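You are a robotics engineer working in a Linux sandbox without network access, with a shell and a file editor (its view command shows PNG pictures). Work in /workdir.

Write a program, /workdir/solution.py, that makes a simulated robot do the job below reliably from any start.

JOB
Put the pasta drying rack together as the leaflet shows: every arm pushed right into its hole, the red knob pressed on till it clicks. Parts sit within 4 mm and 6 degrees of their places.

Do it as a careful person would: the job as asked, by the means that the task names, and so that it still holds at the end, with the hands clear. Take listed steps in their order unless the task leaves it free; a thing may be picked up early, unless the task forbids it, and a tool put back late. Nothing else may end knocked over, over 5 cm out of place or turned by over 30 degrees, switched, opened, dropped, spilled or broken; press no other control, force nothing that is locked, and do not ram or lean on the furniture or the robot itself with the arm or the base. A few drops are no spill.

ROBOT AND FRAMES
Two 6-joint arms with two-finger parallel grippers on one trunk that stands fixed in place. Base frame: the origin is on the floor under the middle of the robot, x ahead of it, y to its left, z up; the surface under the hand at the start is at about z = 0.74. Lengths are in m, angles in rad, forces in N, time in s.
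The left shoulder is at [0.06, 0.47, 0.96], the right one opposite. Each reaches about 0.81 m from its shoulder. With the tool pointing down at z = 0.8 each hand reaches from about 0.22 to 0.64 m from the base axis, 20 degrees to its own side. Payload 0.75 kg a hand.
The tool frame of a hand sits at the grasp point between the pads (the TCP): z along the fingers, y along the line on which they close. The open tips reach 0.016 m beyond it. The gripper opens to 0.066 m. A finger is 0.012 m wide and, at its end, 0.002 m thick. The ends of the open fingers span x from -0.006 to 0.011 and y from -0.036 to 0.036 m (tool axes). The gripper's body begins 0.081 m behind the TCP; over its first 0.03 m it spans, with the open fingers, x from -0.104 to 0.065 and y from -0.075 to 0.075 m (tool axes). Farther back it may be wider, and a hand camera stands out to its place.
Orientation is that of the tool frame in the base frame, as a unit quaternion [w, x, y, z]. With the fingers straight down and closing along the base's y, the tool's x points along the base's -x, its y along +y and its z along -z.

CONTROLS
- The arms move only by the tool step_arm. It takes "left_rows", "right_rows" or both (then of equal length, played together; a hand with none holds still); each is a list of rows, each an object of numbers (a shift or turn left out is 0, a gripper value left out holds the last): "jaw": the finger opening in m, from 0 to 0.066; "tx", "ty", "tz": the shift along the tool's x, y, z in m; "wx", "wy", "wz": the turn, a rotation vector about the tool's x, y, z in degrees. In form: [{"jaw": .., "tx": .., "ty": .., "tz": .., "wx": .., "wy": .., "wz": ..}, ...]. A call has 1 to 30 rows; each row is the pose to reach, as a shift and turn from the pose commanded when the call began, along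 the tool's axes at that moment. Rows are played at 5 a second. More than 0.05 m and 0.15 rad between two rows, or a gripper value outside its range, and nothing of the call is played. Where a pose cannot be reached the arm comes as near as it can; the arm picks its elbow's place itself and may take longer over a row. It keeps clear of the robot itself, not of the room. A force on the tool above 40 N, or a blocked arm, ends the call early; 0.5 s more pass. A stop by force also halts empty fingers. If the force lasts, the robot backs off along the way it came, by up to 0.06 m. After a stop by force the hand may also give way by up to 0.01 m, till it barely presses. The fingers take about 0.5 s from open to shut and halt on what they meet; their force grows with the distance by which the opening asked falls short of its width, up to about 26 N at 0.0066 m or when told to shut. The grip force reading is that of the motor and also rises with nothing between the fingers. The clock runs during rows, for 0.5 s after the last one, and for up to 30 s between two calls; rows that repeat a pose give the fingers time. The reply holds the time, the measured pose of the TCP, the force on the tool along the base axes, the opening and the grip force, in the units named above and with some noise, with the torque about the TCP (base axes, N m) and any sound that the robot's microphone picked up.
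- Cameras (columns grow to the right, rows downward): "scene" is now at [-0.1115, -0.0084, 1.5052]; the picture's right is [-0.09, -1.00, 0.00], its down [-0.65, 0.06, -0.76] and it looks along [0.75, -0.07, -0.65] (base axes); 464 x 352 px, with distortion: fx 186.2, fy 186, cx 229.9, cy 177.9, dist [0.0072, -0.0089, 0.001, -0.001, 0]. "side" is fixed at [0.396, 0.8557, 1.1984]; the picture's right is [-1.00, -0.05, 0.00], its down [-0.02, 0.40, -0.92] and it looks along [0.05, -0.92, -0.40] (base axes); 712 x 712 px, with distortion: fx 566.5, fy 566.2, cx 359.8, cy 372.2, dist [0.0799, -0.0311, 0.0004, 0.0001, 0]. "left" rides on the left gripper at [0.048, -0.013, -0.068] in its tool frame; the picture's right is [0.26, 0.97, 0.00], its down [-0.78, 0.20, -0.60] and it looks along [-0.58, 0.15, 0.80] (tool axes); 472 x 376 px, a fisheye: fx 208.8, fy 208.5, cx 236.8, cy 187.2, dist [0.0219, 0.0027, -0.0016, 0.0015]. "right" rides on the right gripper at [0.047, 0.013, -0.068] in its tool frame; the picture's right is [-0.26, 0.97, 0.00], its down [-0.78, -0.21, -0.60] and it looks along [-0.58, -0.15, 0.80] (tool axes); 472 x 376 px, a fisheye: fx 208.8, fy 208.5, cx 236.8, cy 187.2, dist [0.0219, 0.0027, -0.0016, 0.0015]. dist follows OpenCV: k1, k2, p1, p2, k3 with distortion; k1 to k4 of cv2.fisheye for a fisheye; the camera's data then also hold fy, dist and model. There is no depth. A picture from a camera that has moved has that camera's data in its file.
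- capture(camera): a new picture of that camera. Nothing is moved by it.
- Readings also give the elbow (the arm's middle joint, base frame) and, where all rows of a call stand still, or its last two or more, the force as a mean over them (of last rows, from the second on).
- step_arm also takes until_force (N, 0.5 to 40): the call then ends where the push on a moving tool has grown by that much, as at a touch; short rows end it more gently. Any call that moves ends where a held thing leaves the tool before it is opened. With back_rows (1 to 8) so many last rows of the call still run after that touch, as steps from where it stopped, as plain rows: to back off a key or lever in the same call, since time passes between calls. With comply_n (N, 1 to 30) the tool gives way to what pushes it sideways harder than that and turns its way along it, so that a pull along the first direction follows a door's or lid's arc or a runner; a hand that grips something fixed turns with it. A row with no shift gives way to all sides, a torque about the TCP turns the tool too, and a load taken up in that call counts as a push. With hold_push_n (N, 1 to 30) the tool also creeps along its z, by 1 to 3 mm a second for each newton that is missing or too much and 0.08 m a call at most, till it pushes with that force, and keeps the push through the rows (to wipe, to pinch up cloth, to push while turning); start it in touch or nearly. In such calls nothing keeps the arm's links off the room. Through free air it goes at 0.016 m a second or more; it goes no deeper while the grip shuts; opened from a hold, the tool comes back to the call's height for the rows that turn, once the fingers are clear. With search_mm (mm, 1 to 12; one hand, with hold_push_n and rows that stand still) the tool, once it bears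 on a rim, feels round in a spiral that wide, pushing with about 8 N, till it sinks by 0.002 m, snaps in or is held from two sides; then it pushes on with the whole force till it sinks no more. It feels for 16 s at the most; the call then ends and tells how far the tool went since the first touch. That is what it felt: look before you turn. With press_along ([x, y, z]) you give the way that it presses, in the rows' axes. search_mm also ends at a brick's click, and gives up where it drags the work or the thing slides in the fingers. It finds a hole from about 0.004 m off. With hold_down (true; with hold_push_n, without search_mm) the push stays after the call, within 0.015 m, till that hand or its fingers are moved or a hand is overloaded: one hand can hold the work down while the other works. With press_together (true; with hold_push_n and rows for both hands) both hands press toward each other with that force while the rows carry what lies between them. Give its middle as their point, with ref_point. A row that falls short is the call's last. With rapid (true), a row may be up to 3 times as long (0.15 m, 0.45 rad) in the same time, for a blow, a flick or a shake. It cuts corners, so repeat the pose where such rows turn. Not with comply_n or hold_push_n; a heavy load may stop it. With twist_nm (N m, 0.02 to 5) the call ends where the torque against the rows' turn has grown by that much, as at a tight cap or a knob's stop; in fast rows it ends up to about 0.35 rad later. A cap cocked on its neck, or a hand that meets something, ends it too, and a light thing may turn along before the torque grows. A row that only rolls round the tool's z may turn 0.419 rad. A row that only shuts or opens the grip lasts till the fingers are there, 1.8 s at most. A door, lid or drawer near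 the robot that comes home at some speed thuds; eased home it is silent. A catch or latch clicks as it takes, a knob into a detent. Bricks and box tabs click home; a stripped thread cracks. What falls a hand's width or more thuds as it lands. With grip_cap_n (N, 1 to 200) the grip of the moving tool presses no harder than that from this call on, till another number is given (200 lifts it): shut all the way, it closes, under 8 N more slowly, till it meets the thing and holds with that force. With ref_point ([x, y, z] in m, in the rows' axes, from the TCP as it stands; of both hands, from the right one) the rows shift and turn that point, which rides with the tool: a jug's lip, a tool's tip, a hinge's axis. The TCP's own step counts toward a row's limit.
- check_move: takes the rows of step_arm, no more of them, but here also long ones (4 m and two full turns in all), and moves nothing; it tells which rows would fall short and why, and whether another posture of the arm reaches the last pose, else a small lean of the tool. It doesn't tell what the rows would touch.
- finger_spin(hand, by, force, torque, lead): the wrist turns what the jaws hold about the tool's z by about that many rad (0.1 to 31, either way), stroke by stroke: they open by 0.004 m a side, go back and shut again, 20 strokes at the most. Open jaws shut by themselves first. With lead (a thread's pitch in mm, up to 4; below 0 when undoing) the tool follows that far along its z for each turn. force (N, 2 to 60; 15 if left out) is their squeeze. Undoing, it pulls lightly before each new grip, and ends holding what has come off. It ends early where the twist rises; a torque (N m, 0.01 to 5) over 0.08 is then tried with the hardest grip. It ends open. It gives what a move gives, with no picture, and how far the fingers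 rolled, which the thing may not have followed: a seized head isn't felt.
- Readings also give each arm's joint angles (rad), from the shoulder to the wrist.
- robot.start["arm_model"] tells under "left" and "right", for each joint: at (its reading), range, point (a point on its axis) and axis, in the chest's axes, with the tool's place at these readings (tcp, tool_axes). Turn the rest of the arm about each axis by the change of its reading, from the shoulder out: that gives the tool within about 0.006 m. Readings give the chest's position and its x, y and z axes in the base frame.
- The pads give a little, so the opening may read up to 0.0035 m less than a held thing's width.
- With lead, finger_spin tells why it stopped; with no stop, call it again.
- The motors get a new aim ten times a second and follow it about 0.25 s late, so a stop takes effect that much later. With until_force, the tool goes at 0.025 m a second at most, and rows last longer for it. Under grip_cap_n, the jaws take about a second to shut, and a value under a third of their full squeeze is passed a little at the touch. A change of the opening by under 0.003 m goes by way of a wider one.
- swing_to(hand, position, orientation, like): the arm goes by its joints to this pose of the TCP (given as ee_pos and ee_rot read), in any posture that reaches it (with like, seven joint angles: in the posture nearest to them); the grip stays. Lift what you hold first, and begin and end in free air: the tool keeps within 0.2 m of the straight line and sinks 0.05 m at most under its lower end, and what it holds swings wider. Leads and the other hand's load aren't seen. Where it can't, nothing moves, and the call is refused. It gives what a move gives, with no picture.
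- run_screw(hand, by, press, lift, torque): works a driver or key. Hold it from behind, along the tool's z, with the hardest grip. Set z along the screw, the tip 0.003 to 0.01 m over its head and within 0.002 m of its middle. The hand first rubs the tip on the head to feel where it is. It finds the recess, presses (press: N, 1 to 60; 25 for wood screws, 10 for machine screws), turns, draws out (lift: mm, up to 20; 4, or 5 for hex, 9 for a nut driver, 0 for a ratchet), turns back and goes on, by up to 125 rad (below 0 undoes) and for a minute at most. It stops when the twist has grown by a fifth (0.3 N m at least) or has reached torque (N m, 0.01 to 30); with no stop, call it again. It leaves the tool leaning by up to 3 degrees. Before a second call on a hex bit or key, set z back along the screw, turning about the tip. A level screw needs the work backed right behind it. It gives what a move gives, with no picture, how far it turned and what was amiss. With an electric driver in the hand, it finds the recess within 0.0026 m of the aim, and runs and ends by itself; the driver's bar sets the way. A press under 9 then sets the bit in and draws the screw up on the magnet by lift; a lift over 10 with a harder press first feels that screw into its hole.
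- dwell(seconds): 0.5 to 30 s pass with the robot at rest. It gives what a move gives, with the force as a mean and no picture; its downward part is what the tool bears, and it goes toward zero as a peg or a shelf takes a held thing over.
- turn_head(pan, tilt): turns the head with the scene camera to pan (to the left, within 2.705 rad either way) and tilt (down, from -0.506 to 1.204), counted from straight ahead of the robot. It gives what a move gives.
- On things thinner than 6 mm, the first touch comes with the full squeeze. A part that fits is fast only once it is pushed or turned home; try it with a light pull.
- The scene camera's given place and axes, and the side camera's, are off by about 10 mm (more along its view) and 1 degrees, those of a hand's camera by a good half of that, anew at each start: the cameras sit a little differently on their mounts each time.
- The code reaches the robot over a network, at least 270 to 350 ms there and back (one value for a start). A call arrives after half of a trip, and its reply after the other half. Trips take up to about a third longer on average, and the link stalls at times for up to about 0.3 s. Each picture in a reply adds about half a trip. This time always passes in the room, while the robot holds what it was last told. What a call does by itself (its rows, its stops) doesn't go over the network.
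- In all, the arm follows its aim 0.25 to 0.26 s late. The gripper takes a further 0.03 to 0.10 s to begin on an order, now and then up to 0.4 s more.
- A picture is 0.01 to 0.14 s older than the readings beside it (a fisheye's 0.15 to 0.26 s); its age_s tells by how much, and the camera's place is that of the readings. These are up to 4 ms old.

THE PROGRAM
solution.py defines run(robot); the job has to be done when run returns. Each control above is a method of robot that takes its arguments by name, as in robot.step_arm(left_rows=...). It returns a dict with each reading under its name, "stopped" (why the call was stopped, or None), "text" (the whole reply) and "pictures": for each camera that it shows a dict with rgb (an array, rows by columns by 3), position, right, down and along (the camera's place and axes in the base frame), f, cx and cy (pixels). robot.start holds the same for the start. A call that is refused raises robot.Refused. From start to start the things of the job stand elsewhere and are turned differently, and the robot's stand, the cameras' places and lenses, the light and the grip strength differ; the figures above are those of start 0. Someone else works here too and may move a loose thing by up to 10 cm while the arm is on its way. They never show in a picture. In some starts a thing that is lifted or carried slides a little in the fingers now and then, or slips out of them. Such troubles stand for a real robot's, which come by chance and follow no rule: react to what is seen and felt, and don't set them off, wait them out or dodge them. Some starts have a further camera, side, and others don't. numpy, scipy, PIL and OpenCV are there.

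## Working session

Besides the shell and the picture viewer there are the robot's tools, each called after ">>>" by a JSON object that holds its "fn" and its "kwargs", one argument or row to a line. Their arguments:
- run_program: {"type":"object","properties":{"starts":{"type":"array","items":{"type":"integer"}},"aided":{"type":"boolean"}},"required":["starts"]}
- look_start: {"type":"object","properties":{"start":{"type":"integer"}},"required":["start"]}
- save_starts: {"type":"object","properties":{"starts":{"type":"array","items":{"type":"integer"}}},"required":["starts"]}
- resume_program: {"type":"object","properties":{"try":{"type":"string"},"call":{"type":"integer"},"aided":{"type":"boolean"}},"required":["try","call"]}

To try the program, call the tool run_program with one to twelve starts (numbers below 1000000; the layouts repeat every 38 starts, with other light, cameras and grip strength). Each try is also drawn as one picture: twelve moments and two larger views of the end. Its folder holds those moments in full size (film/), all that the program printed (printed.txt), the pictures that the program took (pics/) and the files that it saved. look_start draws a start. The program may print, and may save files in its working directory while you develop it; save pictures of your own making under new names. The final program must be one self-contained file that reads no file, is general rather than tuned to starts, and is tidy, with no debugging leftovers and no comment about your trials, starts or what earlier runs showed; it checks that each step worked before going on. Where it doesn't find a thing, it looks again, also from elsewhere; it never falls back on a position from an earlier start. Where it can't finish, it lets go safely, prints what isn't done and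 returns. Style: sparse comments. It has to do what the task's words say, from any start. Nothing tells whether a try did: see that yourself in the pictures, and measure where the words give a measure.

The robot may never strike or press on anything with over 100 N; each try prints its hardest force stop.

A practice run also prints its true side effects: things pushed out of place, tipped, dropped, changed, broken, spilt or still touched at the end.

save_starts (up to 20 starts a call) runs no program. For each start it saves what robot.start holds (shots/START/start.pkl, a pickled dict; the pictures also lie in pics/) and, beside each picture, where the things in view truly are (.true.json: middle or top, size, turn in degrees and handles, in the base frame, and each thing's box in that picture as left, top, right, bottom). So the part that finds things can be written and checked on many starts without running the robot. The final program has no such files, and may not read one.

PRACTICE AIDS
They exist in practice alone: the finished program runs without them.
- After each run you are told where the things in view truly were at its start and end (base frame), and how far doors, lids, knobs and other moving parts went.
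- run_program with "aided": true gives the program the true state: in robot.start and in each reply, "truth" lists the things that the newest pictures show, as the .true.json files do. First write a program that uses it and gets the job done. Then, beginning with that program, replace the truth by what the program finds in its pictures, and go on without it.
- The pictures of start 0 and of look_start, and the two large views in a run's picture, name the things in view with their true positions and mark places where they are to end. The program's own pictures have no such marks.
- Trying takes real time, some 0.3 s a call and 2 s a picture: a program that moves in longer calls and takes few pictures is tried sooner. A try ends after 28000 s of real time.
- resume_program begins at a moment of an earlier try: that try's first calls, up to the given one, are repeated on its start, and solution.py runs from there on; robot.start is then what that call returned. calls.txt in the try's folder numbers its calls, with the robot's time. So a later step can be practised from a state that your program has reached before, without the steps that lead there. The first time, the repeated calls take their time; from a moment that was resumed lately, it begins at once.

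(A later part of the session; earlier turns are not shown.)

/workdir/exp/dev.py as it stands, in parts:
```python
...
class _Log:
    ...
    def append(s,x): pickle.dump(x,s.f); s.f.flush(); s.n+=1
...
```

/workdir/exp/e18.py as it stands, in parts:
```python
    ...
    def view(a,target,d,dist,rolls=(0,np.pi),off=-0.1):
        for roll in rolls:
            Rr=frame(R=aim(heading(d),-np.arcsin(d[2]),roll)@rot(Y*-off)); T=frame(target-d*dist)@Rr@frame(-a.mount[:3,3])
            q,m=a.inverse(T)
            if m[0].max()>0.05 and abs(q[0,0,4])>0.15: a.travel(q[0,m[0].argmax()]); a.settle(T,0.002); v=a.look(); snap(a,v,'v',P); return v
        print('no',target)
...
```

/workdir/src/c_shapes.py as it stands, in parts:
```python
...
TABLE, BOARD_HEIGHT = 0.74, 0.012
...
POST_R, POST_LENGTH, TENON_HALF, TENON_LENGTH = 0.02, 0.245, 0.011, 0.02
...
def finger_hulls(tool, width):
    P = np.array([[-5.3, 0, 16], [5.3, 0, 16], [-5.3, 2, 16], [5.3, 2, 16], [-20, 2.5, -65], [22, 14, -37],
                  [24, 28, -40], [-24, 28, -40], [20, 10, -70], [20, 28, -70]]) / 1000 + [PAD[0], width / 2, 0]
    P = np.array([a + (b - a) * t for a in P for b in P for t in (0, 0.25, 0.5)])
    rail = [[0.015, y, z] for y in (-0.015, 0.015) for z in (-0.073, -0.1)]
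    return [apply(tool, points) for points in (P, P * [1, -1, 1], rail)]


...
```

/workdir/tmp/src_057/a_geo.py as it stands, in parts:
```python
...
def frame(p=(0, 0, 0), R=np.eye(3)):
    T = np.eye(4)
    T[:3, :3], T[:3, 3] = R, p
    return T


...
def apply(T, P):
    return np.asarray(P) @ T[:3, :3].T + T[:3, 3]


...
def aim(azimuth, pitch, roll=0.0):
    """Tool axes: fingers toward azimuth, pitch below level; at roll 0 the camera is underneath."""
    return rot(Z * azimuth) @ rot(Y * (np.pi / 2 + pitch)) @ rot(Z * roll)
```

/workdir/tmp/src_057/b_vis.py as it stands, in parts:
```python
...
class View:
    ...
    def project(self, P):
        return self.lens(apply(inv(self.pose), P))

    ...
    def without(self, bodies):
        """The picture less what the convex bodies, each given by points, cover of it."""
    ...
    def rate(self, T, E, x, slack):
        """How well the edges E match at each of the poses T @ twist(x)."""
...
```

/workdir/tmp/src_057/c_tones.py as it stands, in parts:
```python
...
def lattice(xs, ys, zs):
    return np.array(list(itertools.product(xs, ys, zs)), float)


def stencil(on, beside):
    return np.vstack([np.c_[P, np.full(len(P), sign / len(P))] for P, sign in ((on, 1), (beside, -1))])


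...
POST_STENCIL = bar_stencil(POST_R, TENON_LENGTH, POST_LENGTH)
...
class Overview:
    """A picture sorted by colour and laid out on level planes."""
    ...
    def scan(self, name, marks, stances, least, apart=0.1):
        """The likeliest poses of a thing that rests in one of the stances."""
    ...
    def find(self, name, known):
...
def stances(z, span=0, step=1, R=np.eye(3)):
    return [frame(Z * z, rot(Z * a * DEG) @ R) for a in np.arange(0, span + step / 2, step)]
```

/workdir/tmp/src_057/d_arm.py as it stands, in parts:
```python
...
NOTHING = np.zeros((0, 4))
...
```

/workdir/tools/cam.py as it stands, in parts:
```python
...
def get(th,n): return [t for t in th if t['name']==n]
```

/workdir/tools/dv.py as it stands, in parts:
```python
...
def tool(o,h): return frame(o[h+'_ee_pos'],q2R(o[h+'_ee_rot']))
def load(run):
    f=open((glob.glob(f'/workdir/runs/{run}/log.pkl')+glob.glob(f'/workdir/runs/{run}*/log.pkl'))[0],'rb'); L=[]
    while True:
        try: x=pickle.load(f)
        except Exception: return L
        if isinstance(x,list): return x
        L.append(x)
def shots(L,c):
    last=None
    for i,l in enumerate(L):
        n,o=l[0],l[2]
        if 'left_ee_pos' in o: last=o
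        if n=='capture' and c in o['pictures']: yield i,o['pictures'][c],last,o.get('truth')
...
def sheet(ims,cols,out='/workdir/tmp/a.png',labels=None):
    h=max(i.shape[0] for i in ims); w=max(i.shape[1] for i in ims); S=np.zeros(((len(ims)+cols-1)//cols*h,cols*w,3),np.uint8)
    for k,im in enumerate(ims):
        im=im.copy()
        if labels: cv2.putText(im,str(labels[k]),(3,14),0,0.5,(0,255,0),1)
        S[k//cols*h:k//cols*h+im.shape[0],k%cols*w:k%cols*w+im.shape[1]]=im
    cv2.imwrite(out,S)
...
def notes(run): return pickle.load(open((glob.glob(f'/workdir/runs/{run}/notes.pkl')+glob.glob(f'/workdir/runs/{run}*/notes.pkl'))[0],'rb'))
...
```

View /workdir/tmp/a.png

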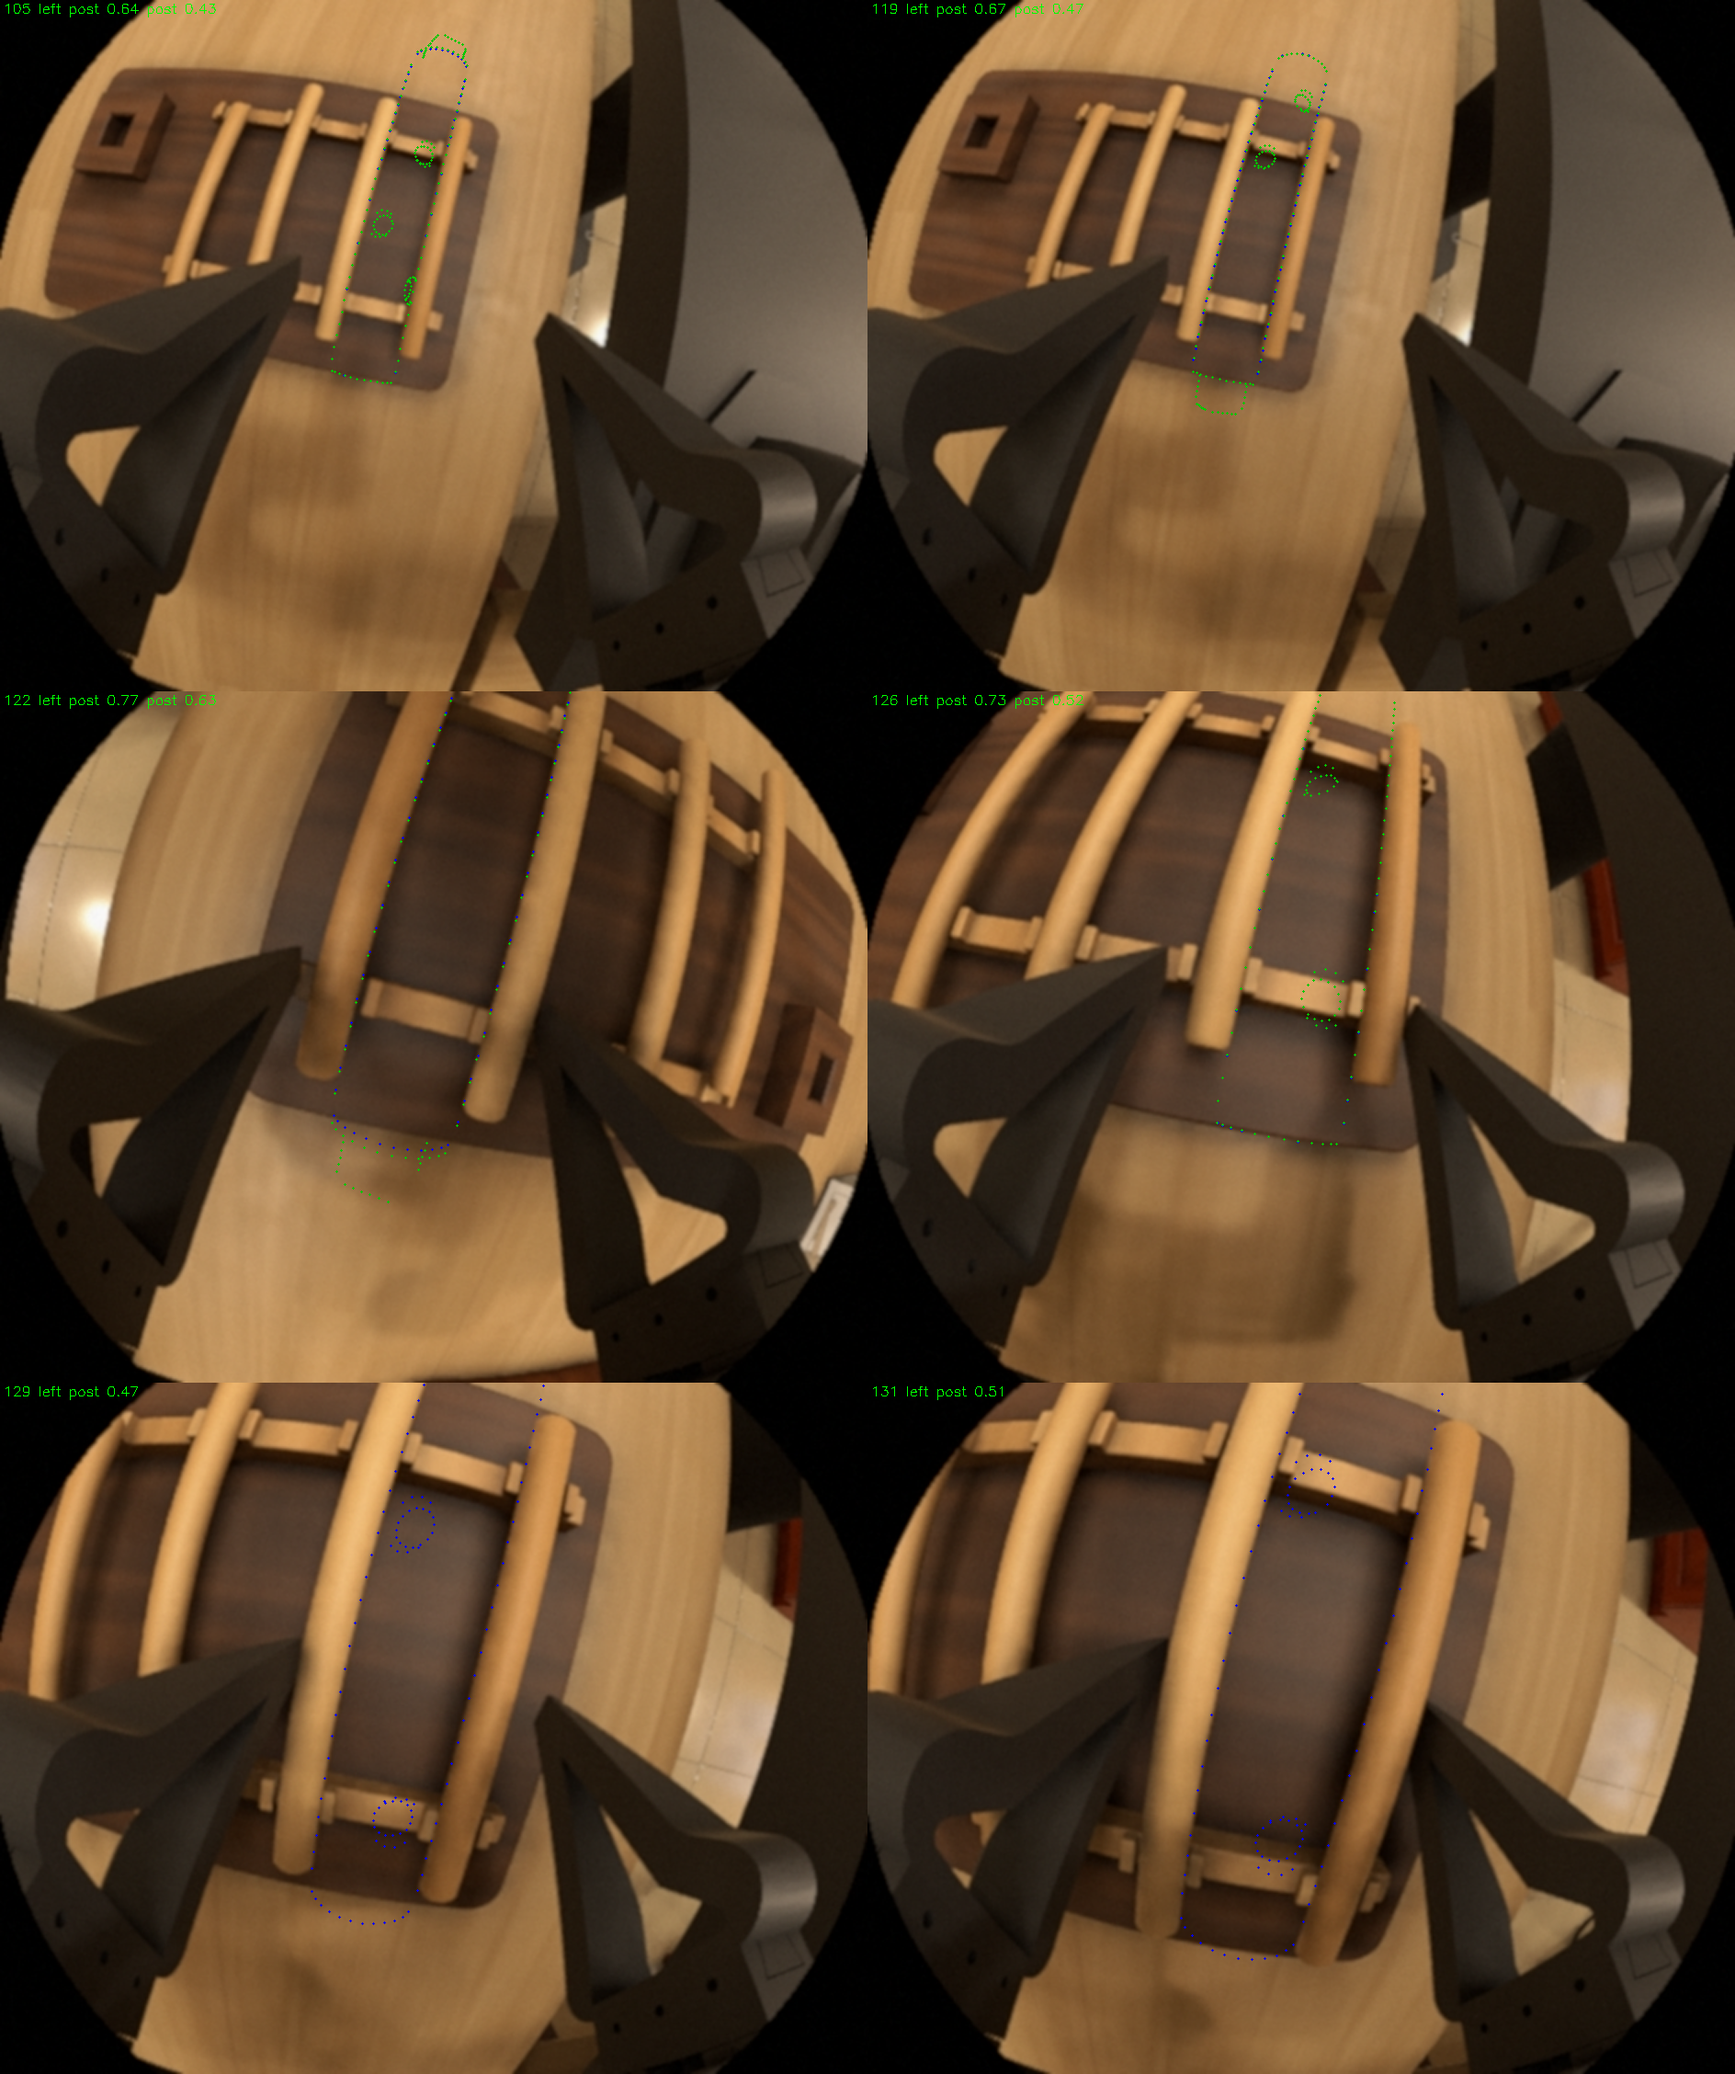

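```bash
cd /workdir && cat src/c_tones.py; sed -n 1,75p src/f_joint.py; sed -n 140,175p src/e_rig.py
```

```text
# ---------------------------------------------------------------- finding things from afar
# A stencil's rows are points of a thing with a weight: above 0 on it, below 0 just beside it.

CELL = 0.004
FIELD = np.stack(np.meshgrid(np.arange(0.12, 0.92, CELL), np.arange(-0.72, 0.72, CELL), 0, indexing="ij"), -1)[:, :, 0]

# Log brightness, red over green and green over blue, all against the table: mean, then spread.
TONES = {"table": [[0, 0, 0], [0.18, 0.025, 0.035]], "wood": [[-0.15, 0.045, 0.075], [0.22, 0.03, 0.045]],
         "foot": [[-0.4, 0.26, 0.14], [0.25, 0.06, 0.08]], "board": [[-0.9, -0.01, -0.07], [0.25, 0.06, 0.1]],
         "knob": [[-0.8, 0.75, 0], [0.45, 0.22, 0.25]]}


def lattice(xs, ys, zs):
    return np.array(list(itertools.product(xs, ys, zs)), float)


def stencil(on, beside):
    return np.vstack([np.c_[P, np.full(len(P), sign / len(P))] for P, sign in ((on, 1), (beside, -1))])


def bar_stencil(r, z0, z1):
    along, off = np.linspace(z0 + r / 2, z1 - r / 2, 14), 1.25 * r + 0.007
    ends = lattice([0], [-r / 2, 0, r / 2], [z0 - off, z1 + off])
    return stencil(lattice([0], [-r / 3, r / 3], along), np.vstack([lattice([0], [-off, off], along), ends]))


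FOOT_STENCIL = stencil(np.vstack([outline(h, h, 0.02)[::2, :3] for h in (0.072, 0.045)]),
                       outline(0.095, 0.095, 0.035)[:, :3]) - [0, 0, FOOT_HEIGHT / 2, 0]
RUNGS = [frame([x, 0, 0.018], aim(np.pi / 2, 0)) for x in np.arange(-0.14, 0.036, 0.002)]
POST_STENCIL = bar_stencil(POST_R, TENON_LENGTH, POST_LENGTH)
STRAY_STENCIL = stencil(lattice([0], [0], np.linspace(-0.07, 0.07, 15)),
                        np.vstack([lattice([0], [-0.004, 0, 0.004], [-0.11, -0.1, -0.09, 0.09, 0.1, 0.11]),
                                   lattice([0], [-0.015, 0.015], np.linspace(-0.07, 0.07, 8))]))
RUNG_STENCIL = stencil(*[lattice([0], [-off, off], [-0.03, -0.015, 0, 0.015, 0.03]) for off in (0.02, 0.002)])
RAIL_STENCIL = stencil(*[lattice(np.arange(0.05, 0.13, 0.015) * s, [-0.047, 0.047], [0.01]) for s in (1, -1)])
BOARD_STENCIL = np.vstack([stencil(*[np.vstack([outline(0.155 + d, 0.095 + d, 0.02)[::2, :3] for d in rings])
                                     for rings in ((-0.018, -0.007), (0.012, 0.025))]),
                           RAIL_STENCIL * [1, 1, 1, 0.25]])
KNOB_STENCIL = stencil(arc(0.012, 0, 0, np.pi, 8)[:, :3], arc(0.034, 0, 0, np.pi, 12)[:, :3])


class Overview:
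    """A picture sorted by colour and laid out on level planes."""

    def __init__(self, view):
        self.view, self.planes, self.old_streaks = view, {}, 0
        r, g, b = np.log(cv2.GaussianBlur(view.rgb, (0, 0), 0.6) + 8).transpose(2, 0, 1)
        light = (r + g + b) / 3
        tone = np.dstack([light, r - g + 0.18 * light, g - b + 0.15 * light])
        uv = view.project(FIELD[45:170:3, 55:-55:3] + Z * TABLE)
        self.tone = tone - np.median(view.sample(uv, tone)[view.sample(uv, view.free) > 0.99], 0)
        odds = {name: np.exp(-0.5 * (((self.tone - mean) / size) ** 2).sum(2)) for name, (mean, size) in TONES.items()}
        self.maps = {name: np.float32(p / (sum(odds.values()) + 0.005)) * view.free for name, p in odds.items()}

    def plane(self, name, z):
        if (name, z) not in self.planes:
            self.planes[name, z] = np.pad(self.view.sample(self.view.project(FIELD + Z * z), self.maps[name]), 80)
        return self.planes[name, z]

    def rate(self, name, marks, T):
        return self.view.sample(self.view.project(apply(T, marks[:, :3])), self.maps[name]) @ marks[:, 3]

    def rungs(self, board):
        """The dowels that lie square in the board's rests."""
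        scores = np.array([[self.rate("board", RUNG_STENCIL, board @ T @ turn(X * a)) for a in (0, -0.25, 0.25)]
                           for T in RUNGS])
        return [board @ T for k, T in enumerate(RUNGS)
                if scores[k, 0] > 0.25 and scores[max(k - 15, 0):k + 16].argmax() == 3 * min(k, 15)]

    @cached_property
    def streaks(self):
        """How strongly thin lines show: light ones, and dark ones on the open table, as under a dowel."""
        light = self.tone[..., 0]
        disc = cv2.getStructuringElement(cv2.MORPH_ELLIPSE, (11, 11) if self.view.fisheye else (5, 5))
        lighter, darker = (cv2.morphologyEx(light, kind, disc) for kind in (cv2.MORPH_TOPHAT, cv2.MORPH_BLACKHAT))
        return lighter + darker * (1 - cv2.dilate(self.maps["foot"] + self.maps["board"], disc))

    def strays(self, known):
        """Dowels that lie anywhere else: streaks that are new and don't belong to the known balls."""
        fresh = self.streaks - 0.8 * np.minimum(self.old_streaks, self.streaks)
        familiar = cv2.blur(sum(self.maps[name] for name in TONES), (5, 5)) > 0.4
        familiar = cv2.erode(np.uint8(familiar), np.ones((13, 13)))
        pale = cv2.dilate(self.maps["table"] + self.maps["wood"], np.ones((3, 3)))
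        free = self.view.without(shell(known).reshape(len(known), -1, 3)).free
        self.maps["streak"], self.planes = fresh ** 2 / (fresh ** 2 + 0.05 ** 2) * pale * familiar * free, {}
        return self.scan("streak", STRAY_STENCIL, stances(TABLE + 0.014, 176, 4, aim(0, 0)), 0.33, 0.06)

    def open_table(self):
        """For each cell of the field, how far the bare table reaches round it."""
        bare = self.view.sample(self.view.project(FIELD + Z * TABLE), self.maps["table"] + self.maps["wood"])
        return cv2.distanceTransform(np.uint8(cv2.blur(bare, (5, 5)) > 0.5), cv2.DIST_L2, 3) * CELL

    def scan(self, name, marks, stances, least, apart=0.1):
        """The likeliest poses of a thing that rests in one of the stances."""
        scores = np.zeros((len(stances),) + FIELD.shape[:2], np.float32)
        for score, T in zip(scores, stances):
            for (x, y, z), weight in zip(apply(T, marks[:, :3]), marks[:, 3]):
                i, j = 80 + round(x / CELL), 80 + round(y / CELL)
                score += float(weight) * self.plane(name, round(z, 3))[i:i + len(score), j:j + score.shape[1]]
        best, found = scores.max(0), []
        while best.max() > least and len(found) < 4:
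            i, j = np.unravel_index(best.argmax(), best.shape)
            found.append(frame(FIELD[i, j]) @ stances[scores[:, i, j].argmax()])
            best[norm(FIELD - FIELD[i, j], axis=2) < apart] = 0
        return found

    @cached_property
    def boards(self):
        return self.scan("board", BOARD_STENCIL, stances(BOARD_TOP, 357, 3), 0.5, 0.17)[:2]

    def find(self, name, known):
        if name == "stray arm":
            return self.strays(known)
        if name == "foot":
            return self.scan("foot", FOOT_STENCIL, stances(FOOT_TOP, 87, 3), 0.4)
        if name == "post":
            lying = [T @ frame(-Z * POST_LENGTH / 2) for T in stances(TABLE + POST_R + 0.004, 175, 5, aim(0, 0))]
            return (self.scan("wood", POST_STENCIL, stances(TABLE + 0.003), 0.45, 0.25)
                    + self.scan("wood", POST_STENCIL, lying, 0.3, 0.25))
        if name == "knob":
            return self.scan("knob", KNOB_STENCIL, stances(TABLE + 0.031), 0.35)
        return [T for board in self.boards for T in self.rungs(board)]


def stances(z, span=0, step=1, R=np.eye(3)):
    return [frame(Z * z, rot(Z * a * DEG) @ R) for a in np.arange(0, span + step / 2, step)]


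# ---------------------------------------------------------------- fitting one part into another

@dataclass(eq=False)
class Part:
    name: str
    shape: object
    loose_shape: object  # where it lies ready
    lead_shape: object  # what shows of it from the side while it is held
    sunk_shape: object  # and once it is in its hole
    balls: np.ndarray
    width: float
    jaw: float
    tip: np.ndarray  # the end that goes in first, with z pointing the way in
    depth: float
    slant: float  # how far askew it may enter
    slip: tuple  # how far it may shift and turn in the fingers, its axis being z and the jaws' line y


DOWN = turn(X * np.pi)
POST = Part("post", post_shape, post_shape, post_shape, partial(post_shape, tenon=False),
            balls=rod(Z * 0.02, Z * 0.228, 0.021), width=2 * POST_R, jaw=OPEN, tip=DOWN,
            depth=TENON_LENGTH, slant=1.8 * DEG, slip=([0.008, 0.001, 0.016], [0.02, 0.12, 0.04]))
DOWEL = Part("arm", dowel_shape, partial(dowel_shape, bright=-1), held_dowel_shape,
             partial(dowel_shape, span=(-DOWEL_HALF, 0.043)),
             balls=rod(-Z * 0.069, Z * 0.069, 0.0065), width=2 * DOWEL_R, jaw=0.042, tip=frame(Z * DOWEL_HALF),
             depth=HOLE_DEPTH, slant=1.4 * DEG, slip=([0.002, 0.001, 0.01], [0.02, 0.05, 0.01]))
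STRAY = replace(DOWEL, name="stray arm", loose_shape=dowel_shape, jaw=0.032)
KNOB = Part("knob", knob_shape, knob_shape, knob_shape, partial(knob_shape, peg=False),
            balls=np.array([[0, 0, 0, 0.0185], [0, 0, -0.022, 0.007]]), width=0.035, jaw=OPEN,
            tip=frame(Z * PEG_END) @ DOWN, depth=PEG_LENGTH, slant=2.5 * DEG,
            slip=([0.005, 0.001, 0.005], [0.15, 0.15, 0.01]))
DITHER = np.array([[0, 0], [0, 0], [1, 0], [-1, 0], [0, 1], [0, -1]]) * 0.0015


def locate(view, shape, T, cov, what, wide=False, others=()):
    """Fits the shape within cov of T; where that leaves doubt, also near the other poses, each with its cov."""
    fit = view.search(shape, T, cov) if wide else view.follow(shape, T, cov)
    for other in others:
        if fit.share < 0.72:
            other = view.search(shape, *other)
            fit = other if other.score > fit.score + 3 and other.share > fit.share + 0.16 else fit
    if fit.share < 0.45 + 0.015 * fit.surprise:
        raise Unseen(f"the {what} wasn't seen where it should be")
    return fit


def in_fingers(T, shift, angle):
    """Covariance of the pose T in the hand, in its own axes, for a part that shifts and turns between the pads."""
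    A = adjoint(inv(T) @ frame(PAD, between(Z, T[:3, 2])))
    return A @ spread(shift, angle) @ A.T


def swung(held, angle):
    return frame(PAD) @ turn(Y * angle) @ frame(-PAD) @ held


def felt(arm, wide=True):
    """Looks how the held part sits in the fingers, where it may have slid or swung."""
    view = arm.look()
    guess, cov = view.tool @ arm.held, in_fingers(arm.held, *arm.part.slip)
    swings = [swung(arm.held, angle) for angle in (0, 0.5, -0.4, 1, 1.5, 2)]
    others = [(view.tool @ T, in_fingers(T, *arm.part.slip) + in_fingers(T, [0.006, 0, 0.006], Y * 0.25))
              for T in swings]
    fit = locate(view, arm.part.shape, guess, cov if wide else cov / 3, "held " + arm.part.name, wide, others)
    arm.held = inv(view.tool) @ (fit.pose if arm.part is POST else respun(fit.pose, guess))
    return view, fit


def awkward(part, G):
    """Whether the hand, so placed on the part, would be in the way at the hole."""
    if part is KNOB:
        return G[2, 2] > -0.47 or G[2, 0] > -0.3 or abs(G[2, 1]) > 0.22
    return part is STRAY or part is DOWEL and not 0.31 < G[2, 2] < 0.88



    def glide(self, q, **options):
        self.play(self.forward(self.lead(steps(self.q, q), self.q)), **options)

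    def rise(self, height=1.1):
        """Lifts the hand by the shoulder, which takes it straight up at first."""
        path = self.q - np.outer(np.arange(0, 1, 0.02), np.eye(6)[1])
        self.glide(path[np.argmax(self.forward(path)[:, 2, 3] > height)])

    def nudge(self, *shifts, **options):
        """Small moves on from the present command, with the slack of joints that turn back taken up first."""
        q = self.exact_q()
        path, order = self.trace([frame(shift) @ self.pose for shift in shifts], q), self.trace([self.command], q)
        if path is None or order is None:
            raise Trouble(f"the {self.side} arm can't reach")
        orders, order = [], order[0]
        for before, goal in zip([q, *path], path):
            way = np.sign(goal - before) * (np.abs(goal - before) > 0.0015)
            order = order + goal - before
            order = order + way * (way * (self.lead(goal[None], before)[0] - order) - 0.004).clip(0)
            orders.append(order)
        self.play(self.forward(np.array(orders)), **options)

    def stages(self, a, b):
        """Splits a joint move so that the tool runs nearly straight in each part."""
        tips = self.forward(np.linspace(a, b, 9))[:, :3, 3]
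        if norm(tips - np.linspace(tips[0], tips[-1], 9), axis=1).max() < 0.035 and np.abs(b - a).max() < 2:
            return [b]
        return self.stages(a, (a + b) / 2) + self.stages((a + b) / 2, b)

    def elbow_room(self, q, width=OPEN):
        return spacing(self.body(q, width, self.load), self.rig.other(self).balls()).min()

    def sweep(self, q):
        """One joint move. With the post on an outstretched arm it goes slowly, or its inertia would read as a blow."""
        reply = None
```

```bash
cd /workdir; cat exp/chaospost.py; cat exp/drop.py; grep -l "post is out of reach" runs/*/dev.txt
```

```text
# post and three dowels, with drops and swings put in on purpose
import zlib
def main(r):
    rng=np.random.default_rng(zlib.crc32(r.start['pictures']['scene']['rgb'].tobytes())); j=Job(r); todo=[]
    def before_bring(s,arm,holes,*a):
        if todo and todo[0]=='drop':
            todo.pop(0); c,q=s.entries(arm,arm.part,inv(arm.held),holes())
            route=find_path(arm,arm.q,q[c.argmin(),0],lambda q:j.room(arm,q,arm.width,arm.load))
            path=[q for a,b in zip(route,route[1:]) for q in steps(a,b,0.1)]; n=int(rng.integers(len(path)))
            for q in path[:n+1][::-1][::4][::-1]: arm.sweep(q)
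            say('DROP at',arm.pose[:3,3]); arm.grip(min(arm.width+0.012,OPEN)); arm.slide(arm.pose@frame(-Z*.03)); arm.grip(0); raise Trouble('dropped')
    def after_grip(o,s,arm,part,*a):
        if todo and todo[0]=='swing' and part is DOWEL:
            todo.pop(0); a=rng.uniform(30,125-np.arccos(o[2,2])/DEG); say('SWING %.0f'%a); arm.grip(.02)
            with suppress(Trouble): arm.slide(*[arm.pose@swung(np.eye(4),-t*DEG) for t in np.linspace(0,a,8)])
            arm.grip(0)
    hook(Job,'bring',None,before_bring); hook(Job,'close_on',after_grip)
    A=list(j.agenda().values())
    try:
        for s in A[:3]: j.attempt(s)
        if POSTDROP: todo.append('drop')
        j.attempt(A[3])
        for s,t in zip(A[4:],() if POSTDROP else ('drop','swing','drop')): todo[:]=[t]; j.attempt(s)
    except Trouble as t: print('GAVE UP',t)
    j.attempt(j.stand_clear); j.survey()
POSTDROP=1
# drops dowels (and at last the post) on the way to the hole, and takes pictures
import zlib
def main(r):
    j=Job(r); rng=np.random.default_rng(zlib.crc32(r.start['pictures']['scene']['rgb'].tobytes()))
    def drop(arm,goal):
        route=find_path(arm,arm.q,goal,lambda q:j.room(arm,q,arm.width,arm.load))
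        path=[q for a,b in zip(route,route[1:]) for q in steps(a,b,0.1)]; n=int(rng.integers(len(path)))
        for q in path[:n+1][::-1][::4][::-1]: arm.sweep(q)
        say('DROP at',arm.pose[:3,3]); arm.part=None; arm.grip(min(arm.width+0.012,OPEN)); arm.slide(arm.pose@frame(-Z*.04)); j.park(); j.overview()
        say('  NOW',[(t['name'][-4:],t['centre'],t['yaw'],t['tilt']) for t in r.truth if t['name'] in('drying arm','rack post') and not .768<t['centre'][2]<.772])
    def views():
        for arm, x in itertools.product(j.arms, (0.4, 0.6)):
            target = np.array([x, -0.2, TABLE]) * arm.flip
            with suppress(Trouble):
                j.watch(arm, target, heading(target - arm.shoulder), 60 * DEG, 0.38); v=arm.look(); NOTES.append(dict(call=v.call,tag='wide',cam=v.pose,free=np.packbits(v.free>.5),share=0,uv=np.zeros((0,2)))); j.park()
    for s in list(j.agenda().values())[:3]: j.attempt(s)
    if POSTDROP:
        j.survey(); arm=j.fetch_any(POST,j.sockets()); c,q=j.entries(arm,POST,inv(arm.held),j.sockets()); drop(arm,q[c.argmin(),0]); views(); return
    j.attempt(j.set_post)
    for k in range(5):
        try:
            j.survey(); arm=j.fetch_dowel(0); c,q=j.entries(arm,DOWEL,inv(arm.held),[(0,j.rack@HOLES[0])]); drop(arm,q[0,0])
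        except Trouble as t: j.recover(t)
    views(); j.attempt(j.stand_clear)
POSTDROP=0
runs/039_start23/dev.txt
runs/051_start151/dev.txt
runs/053_start160/dev.txt
runs/053_start170/dev.txt
runs/059_start298/dev.txt
```

```bash
cd /workdir && for d in $(grep -l "DROP at" runs/*/dev.txt); do r=$(dirname $d); if grep -q "MOVED rack post.* 90$\|MOVED rack post.* 8[0-9]$" $d; then echo "$r: $(grep 'MOVED rack post' $d | grep -E ' (8[0-9]|9[0-9])$' | tail -1 | cut -c1-100) | $(grep -c TROUBLE $d) troubles | $(grep -h 'GAVE UP' $d $r/printed.txt | head -1 | cut -c1-90)"; fi; done
```

```text
runs/052_start152:   64 MOVED rack post [0.692 0.235 0.91 ] [0.551 0.109 0.767] 86 | 8 troubles | GAVE UP no post was found
runs/052_start157:   78 MOVED rack post [0.647 0.077 0.908] [ 0.629 -0.073  0.76 ] 90 | 8 troubles | GAVE UP no post was found
runs/052_start160:   73 MOVED rack post [0.649 0.118 0.907] [0.664 0.106 0.76 ] 90 | 8 troubles | GAVE UP the post wasn't seen where it should be
runs/052_start176:   83 MOVED rack post [0.319 0.052 0.909] [ 0.368 -0.071  0.76 ] 90 | 8 troubles | GAVE UP no post was found
runs/052_start181:   85 MOVED rack post [0.273 0.134 0.911] [ 0.248 -0.043  0.76 ] 90 | 8 troubles | GAVE UP no post was found
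runs/052_start189:   84 MOVED rack post [0.286 0.435 1.054] [ 0.638 -0.102  0.02 ] 90 | 8 troubles | GAVE UP no post was found
runs/053_start160:   72 MOVED rack post [0.65  0.117 0.908] [0.708 0.052 0.76 ] 90 | 8 troubles | GAVE UP the post is out of reach
```

```bash
cd /workdir && cp -r src tmp/src_059 && sed -n 175,330p src/e_rig.py | grep -n "def room" -A28; sed -n 30,60p tools/dv.py; grep -n "def look" -A14 src/e_rig.py; grep -n "class View" -A26 src/b_vis.py
```

```text
77:    def room(self, arm, q, width, load=NOTHING, ignore=()):
78-        """How clear the arm is of the table, the things and the other arm in each posture."""
79-        bodies = arm.body(q, width, load)
80-        things = [balls for name, balls in self.bodies.items() if name not in ignore]
81-        things += [] if "other arm" in ignore else [self.other(arm).balls()]
82-        x, z, r = bodies[..., 0], bodies[..., 2], bodies[..., 3]
83-        room = np.minimum(spacing(bodies, np.vstack(things + [NOTHING])), z - r - TABLE)
84-        for T, half in self.slabs:
85-            P = apply(inv(T), bodies[..., :3])
86-            outside = np.dstack([np.abs(P[..., :2]) - half, P[..., 2]])
87-            room = np.minimum(room, norm(outside.clip(0), axis=2) - r)
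88-        trunk = np.maximum(x - 0.17, z - 0.92) - r
89-        return np.minimum(room, trunk).min(1)
90-
91-
    for k,im in enumerate(ims):
        im=im.copy()
        if labels: cv2.putText(im,str(labels[k]),(3,14),0,0.5,(0,255,0),1)
        S[k//cols*h:k//cols*h+im.shape[0],k%cols*w:k%cols*w+im.shape[1]]=im
    cv2.imwrite(out,S)
def bundle(items,mk,g0,gs,iters=6,scale=None,reaches=(2,2)):
    # items: [view,T,cov,prior,arg]; mk(g,arg)->shape ; shared parameters g
    g=np.array(g0,float); gs=np.array(gs,float); n=len(g)
    for it in range(iters):
        Hs=np.diag(gs**-2.); bs=(g0-g)/gs**2; sh=[]
        for I in items:
            v,T,cov,prior,arg=I; f=v.refine(mk(g,arg),T,cov,reaches,prior); I[1]=T=f.pose; sh.append(f.share); eye=v.eye(T)
            E=mk(g,arg)(eye); uv,nr,pol,J=v.linearise(T,E); off,w,seen=v.probe(uv,nr,pol,2); w=w/(1+(off/0.7)**2)**2
            try: Jg=np.stack([((mk(g+np.eye(n)[i]*1e-6,arg)(eye)[:,:3]-E[:,:3])*J[:,:3]).sum(1)/1e-6 for i in range(n)],1)
            except ValueError: continue
            A=np.c_[Jg,J]; H=A.T@(A*w[:,None]); b=A.T@(w*off); H[n:,n:]+=inv(cov)*.5; b[n:]+=inv(cov)*.5@gap(T,prior)
            K=H[:n,n:]@inv(H[n:,n:]); Hs+=H[:n,:n]-K@H[n:,:n]; bs+=b[:n]-K@b[n:]
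        g=g+np.linalg.solve(Hs,bs); print(it,'share %.3f'%np.mean(sh),(g*(1000 if scale is None else np.array(scale))).round(2))
    print('sd',(np.sqrt(np.diag(inv(Hs)))*0.3*(1000 if scale is None else np.array(scale))).round(2))
    return g
def notes(run): return pickle.load(open((glob.glob(f'/workdir/runs/{run}/notes.pkl')+glob.glob(f'/workdir/runs/{run}*/notes.pkl'))[0],'rb'))
def noteview(L,n):
    c=[k for k in L[n['call']][2]['pictures']][0]; v=View(L[n['call']][2]['pictures'][c],n.get('cam'))
    if 'tool' in n:
        v=v.without(finger_hulls(n['tool'],n['width']))
    return v
def commands(L,upto):
    cmd={s:tool(L[0][2],s) for s in ('left','right')}
    for n,k,o in L[:upto+1]:
        if n=='swing_to': cmd[k['hand']]=frame(k['position'],q2R(k['orientation']))
        for s in cmd:
211:    def look(self):
212-        view = View(self.rig.picture(self.side))
213-        view.pose = self.correction @ view.pose @ self.camera_fix
214-        view.tool = view.pose @ inv(self.mount)
215-        return view.without(finger_hulls(view.tool, self.width))
216-
217-    def calibrate(self):
218-        """Finds how the camera truly sits on the hand from the outline of the open fingers."""
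219-        view = View(self.rig.picture(self.side))
220-        fit = view.search(fingers_shape(self.width), self.pose, spread(0.006, 0.008, view.eye(self.pose)), 4000)
221-        if fit.share < 0.65:
222-            return False
223-        self.mount = inv(fit.pose) @ view.pose
224-        self.camera_fix = inv(view.pose) @ self.pose @ self.mount
225-        return True
47:class View:
48-    def __init__(self, picture, pose=None):
49-        self.rgb = picture["rgb"].astype(np.float32)
50-        u, _, v = np.linalg.svd(np.c_[picture["right"], picture["down"], picture["along"]])
51-        self.pose = frame(picture["position"], u @ v) if pose is None else pose
52-        self.fisheye = picture["model"] == "fisheye"
53-        self.dist = [float(k) for k in picture["dist"]]
54-        self.focal = np.float32([picture["f"], picture["fy"]])
55-        self.centre = np.float32([picture["cx"], picture["cy"]])
56-        rows, cols = np.indices(self.rgb.shape[:2])
57-        self.free = np.ones(rows.shape, np.float32)
58-        if self.fisheye:
59-            self.free[np.hypot(cols - self.centre[0], rows - self.centre[1]) > 228] = 0
60-        self.level = np.percentile(self.rgb[self.free > 0].mean(1), 75) / 170
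61-        self.maps = {}
62-
63-    def lens(self, P):
64-        x, y, z, k = P[..., 0], P[..., 1], P[..., 2], self.dist
65-        if self.fisheye:
66-            r = np.sqrt(x * x + y * y) + 1e-9
67-            t = np.arctan2(r, z)
68-            s = np.minimum(t * t, 2.5)
69-            g = t * (1 + s * (k[0] + s * (k[1] + s * (k[2] + s * k[3])))) / r
70-            u, v = x * g, y * g
71-        else:
72-            x, y = x / np.maximum(z, 1e-3), y / np.maximum(z, 1e-3)
73-            s = np.minimum(x * x + y * y, 2.5)
```

```bash
cd /workdir && cat > tmp/t61.py <<'E'
exec(open('/workdir/tools/dv.py').read())
import os
def st(on):
    r,z0,z1=POST_R,TENON_LENGTH,POST_LENGTH
    along, off = np.linspace(z0 + r / 2, z1 - r / 2, 14), 1.25 * r + 0.007
    ends = lattice([0], [-r / 2, 0, r / 2], [z0 - off, z1 + off])
    return stencil(lattice([0], np.array(on)*r, along), np.vstack([lattice([0], [-off, off], along), ends]))
S={'old':st([-1/3,1/3]),'new':st([-.55,0,.55])}
lying = [T @ frame(-Z * POST_LENGTH / 2) for T in stances(TABLE + POST_R + 0.004, 175, 5, aim(0, 0))]
def test(tag,pic,truth):
    o=Overview(View(pic)); p=[t for t in truth or [] if t['name']=='rack post']
    out=[]
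    for k,s in S.items():
        c=[(T,o.rate('wood',s,T)) for T in o.scan('wood',s,lying,0.2,0.25)]
        out.append(k+' '+' '.join('%.2f%s'%(r,'*' if p and norm(apply(T,Z*.1225)[:2]-p[0]['centre'][:2])<.06 else '') for T,r in c))
    print(tag,[(t['centre'],t['tilt']) for t in p],' | '.join(out),flush=True)
for run in ['059_start298','052_start152','052_start157','052_start160','052_start176','052_start181','053_start160']+[os.path.basename(d) for d in glob.glob('/workdir/runs/051_start15*')]:
    L=load(run); n=0
    for i,pic,last,truth in shots(L,'scene'):
        if any(t['name']=='rack post' and t['tilt']>80 for t in truth or []) and n<1: test(run+' %d'%i,pic,truth); n+=1
L=load('059_start298')
for i in (102,116,146): 
    if L[i][0]=='capture': test('hand %d'%i,list(L[i][2]['pictures'].values())[0],L[i][2].get('truth'))
E
python3 tmp/t61.py
```

```text
059_start298 73 [([0.881, 0.473, 0.76], 90)] old 0.56* 0.24 0.23 | new 0.49* 0.21
052_start152 64 [([0.551, 0.109, 0.767], 86)] old 0.42* 0.22 0.19 0.10 | new 0.42* 0.10 0.21
052_start157 78 [([0.629, -0.073, 0.76], 90)] old 0.73* 0.22 0.20 | new 0.64*
052_start160 73 [([0.664, 0.106, 0.76], 90)] old 0.63* | new 0.62*
052_start176 83 [([0.368, -0.071, 0.76], 90)] old 0.40* 0.22 0.23 | new 0.39* 0.20
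052_start181 85 [([0.248, -0.043, 0.76], 90)] old 0.64* 0.23 0.22 | new 0.60* 0.18
053_start160 72 [([0.708, 0.052, 0.76], 90)] old 0.61* 0.20 | new 0.51*
hand 102 [([0.881, 0.473, 0.76], 90)] old 0.60 0.56 0.57 0.00 | new 0.51 0.54 0.55 0.00
hand 116 [([0.881, 0.473, 0.76], 90)] old 0.56 0.58 0.54 0.00 | new 0.50 0.52 0.00 0.50
hand 146 [([0.881, 0.473, 0.76], 90)] old 0.61 0.57 0.52 0.01 | new 0.50 0.52 0.50 0.00
```

```bash
cd /workdir && cat > tmp/t62.py <<'E'
exec(open('/workdir/tools/dv.py').read())
L=load('059_start298'); ims=[]
lying = [T @ frame(-Z * POST_LENGTH / 2) for T in stances(TABLE + POST_R + 0.004, 175, 5, aim(0, 0))]
for i in (102,):
    pic=list(L[i][2]['pictures'].values())[0]; o=Overview(View(pic))
    im=pic['rgb'][...,::-1].copy()
    for T in o.find('post',NOTHING):
        print(T[:3,3],T[:3,2],o.rate('wood',POST_STENCIL,T))
        for u in o.view.project(apply(T,POST_STENCIL[:28,:3])): cv2.circle(im,tuple(int(a) for a in u),1,(255,0,0),-1)
    ims+=[im,np.uint8(255*np.dstack([o.maps['board'],o.maps['table'],o.maps['wood']]))]
sheet(ims,2)
E
python3 tmp/t62.py
```

```text
[0.248 0.344 0.743] [0. 0. 1.] 0.48356004485062176
[0.81   0.2493 0.764 ] [-0.9962  0.0872  0.    ] 0.5979990670184947
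[0.2301 0.3089 0.764 ] [0.342  0.9397 0.    ] 0.5612037109884975
[ 0.2123 -0.4343  0.764 ] [0.2588 0.9659 0.    ] 0.5710266757919573
[0.682  0.6853 0.764 ] [0.9962 0.0872 0.    ] 0.0018115136302818136
```

View /workdir/tmp/a.png

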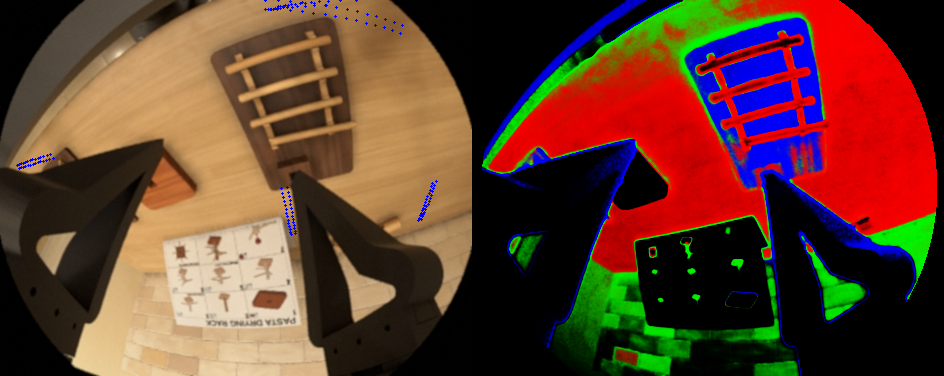

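```bash
cd /workdir && cat > tmp/t62.py <<'E'
exec(open('/workdir/tools/dv.py').read())
import os
items=[]
L=load('059_start298')
for i,pic,last,truth in shots(L,'left'):
    if i in (102,146): items.append(('298 %d'%i,View(pic).without(finger_hulls(tool(last,'left'),0.066))))
for d in sorted(glob.glob('/workdir/runs/05[01]_start*'))[::3]:
    run=os.path.basename(d)
    try: N=[n for n in notes(run) if n['tag']=='wide']
    except Exception: continue
    if not N: continue
    L=load(run)
    for n in N[len(items)%4::4]:
        pic=list(L[n['call']][2]['pictures'].values())[0]; v=View(pic,n['cam']); v.free=np.float32(np.unpackbits(n['free'])[:v.free.size].reshape(v.free.shape)); items.append((run+' %d'%n['call'],v))
ims=[];lab=[]
for tag,v in items[:8]:
    o=Overview(v); im=np.uint8(v.rgb[...,::-1]).copy()
    for T in o.find('post',NOTHING):
        for u in o.view.project(apply(T,POST_STENCIL[:28,:3])): cv2.circle(im,tuple(int(a) for a in u),1,(255,0,0),-1)
    ims+=[im,np.uint8(255*np.dstack([o.maps['board'],o.maps['table'],o.maps['wood']]))]; lab+=[tag,'']
sheet(ims,4,labels=lab)
E
python3 tmp/t62.py
```

```text
(no output)
```

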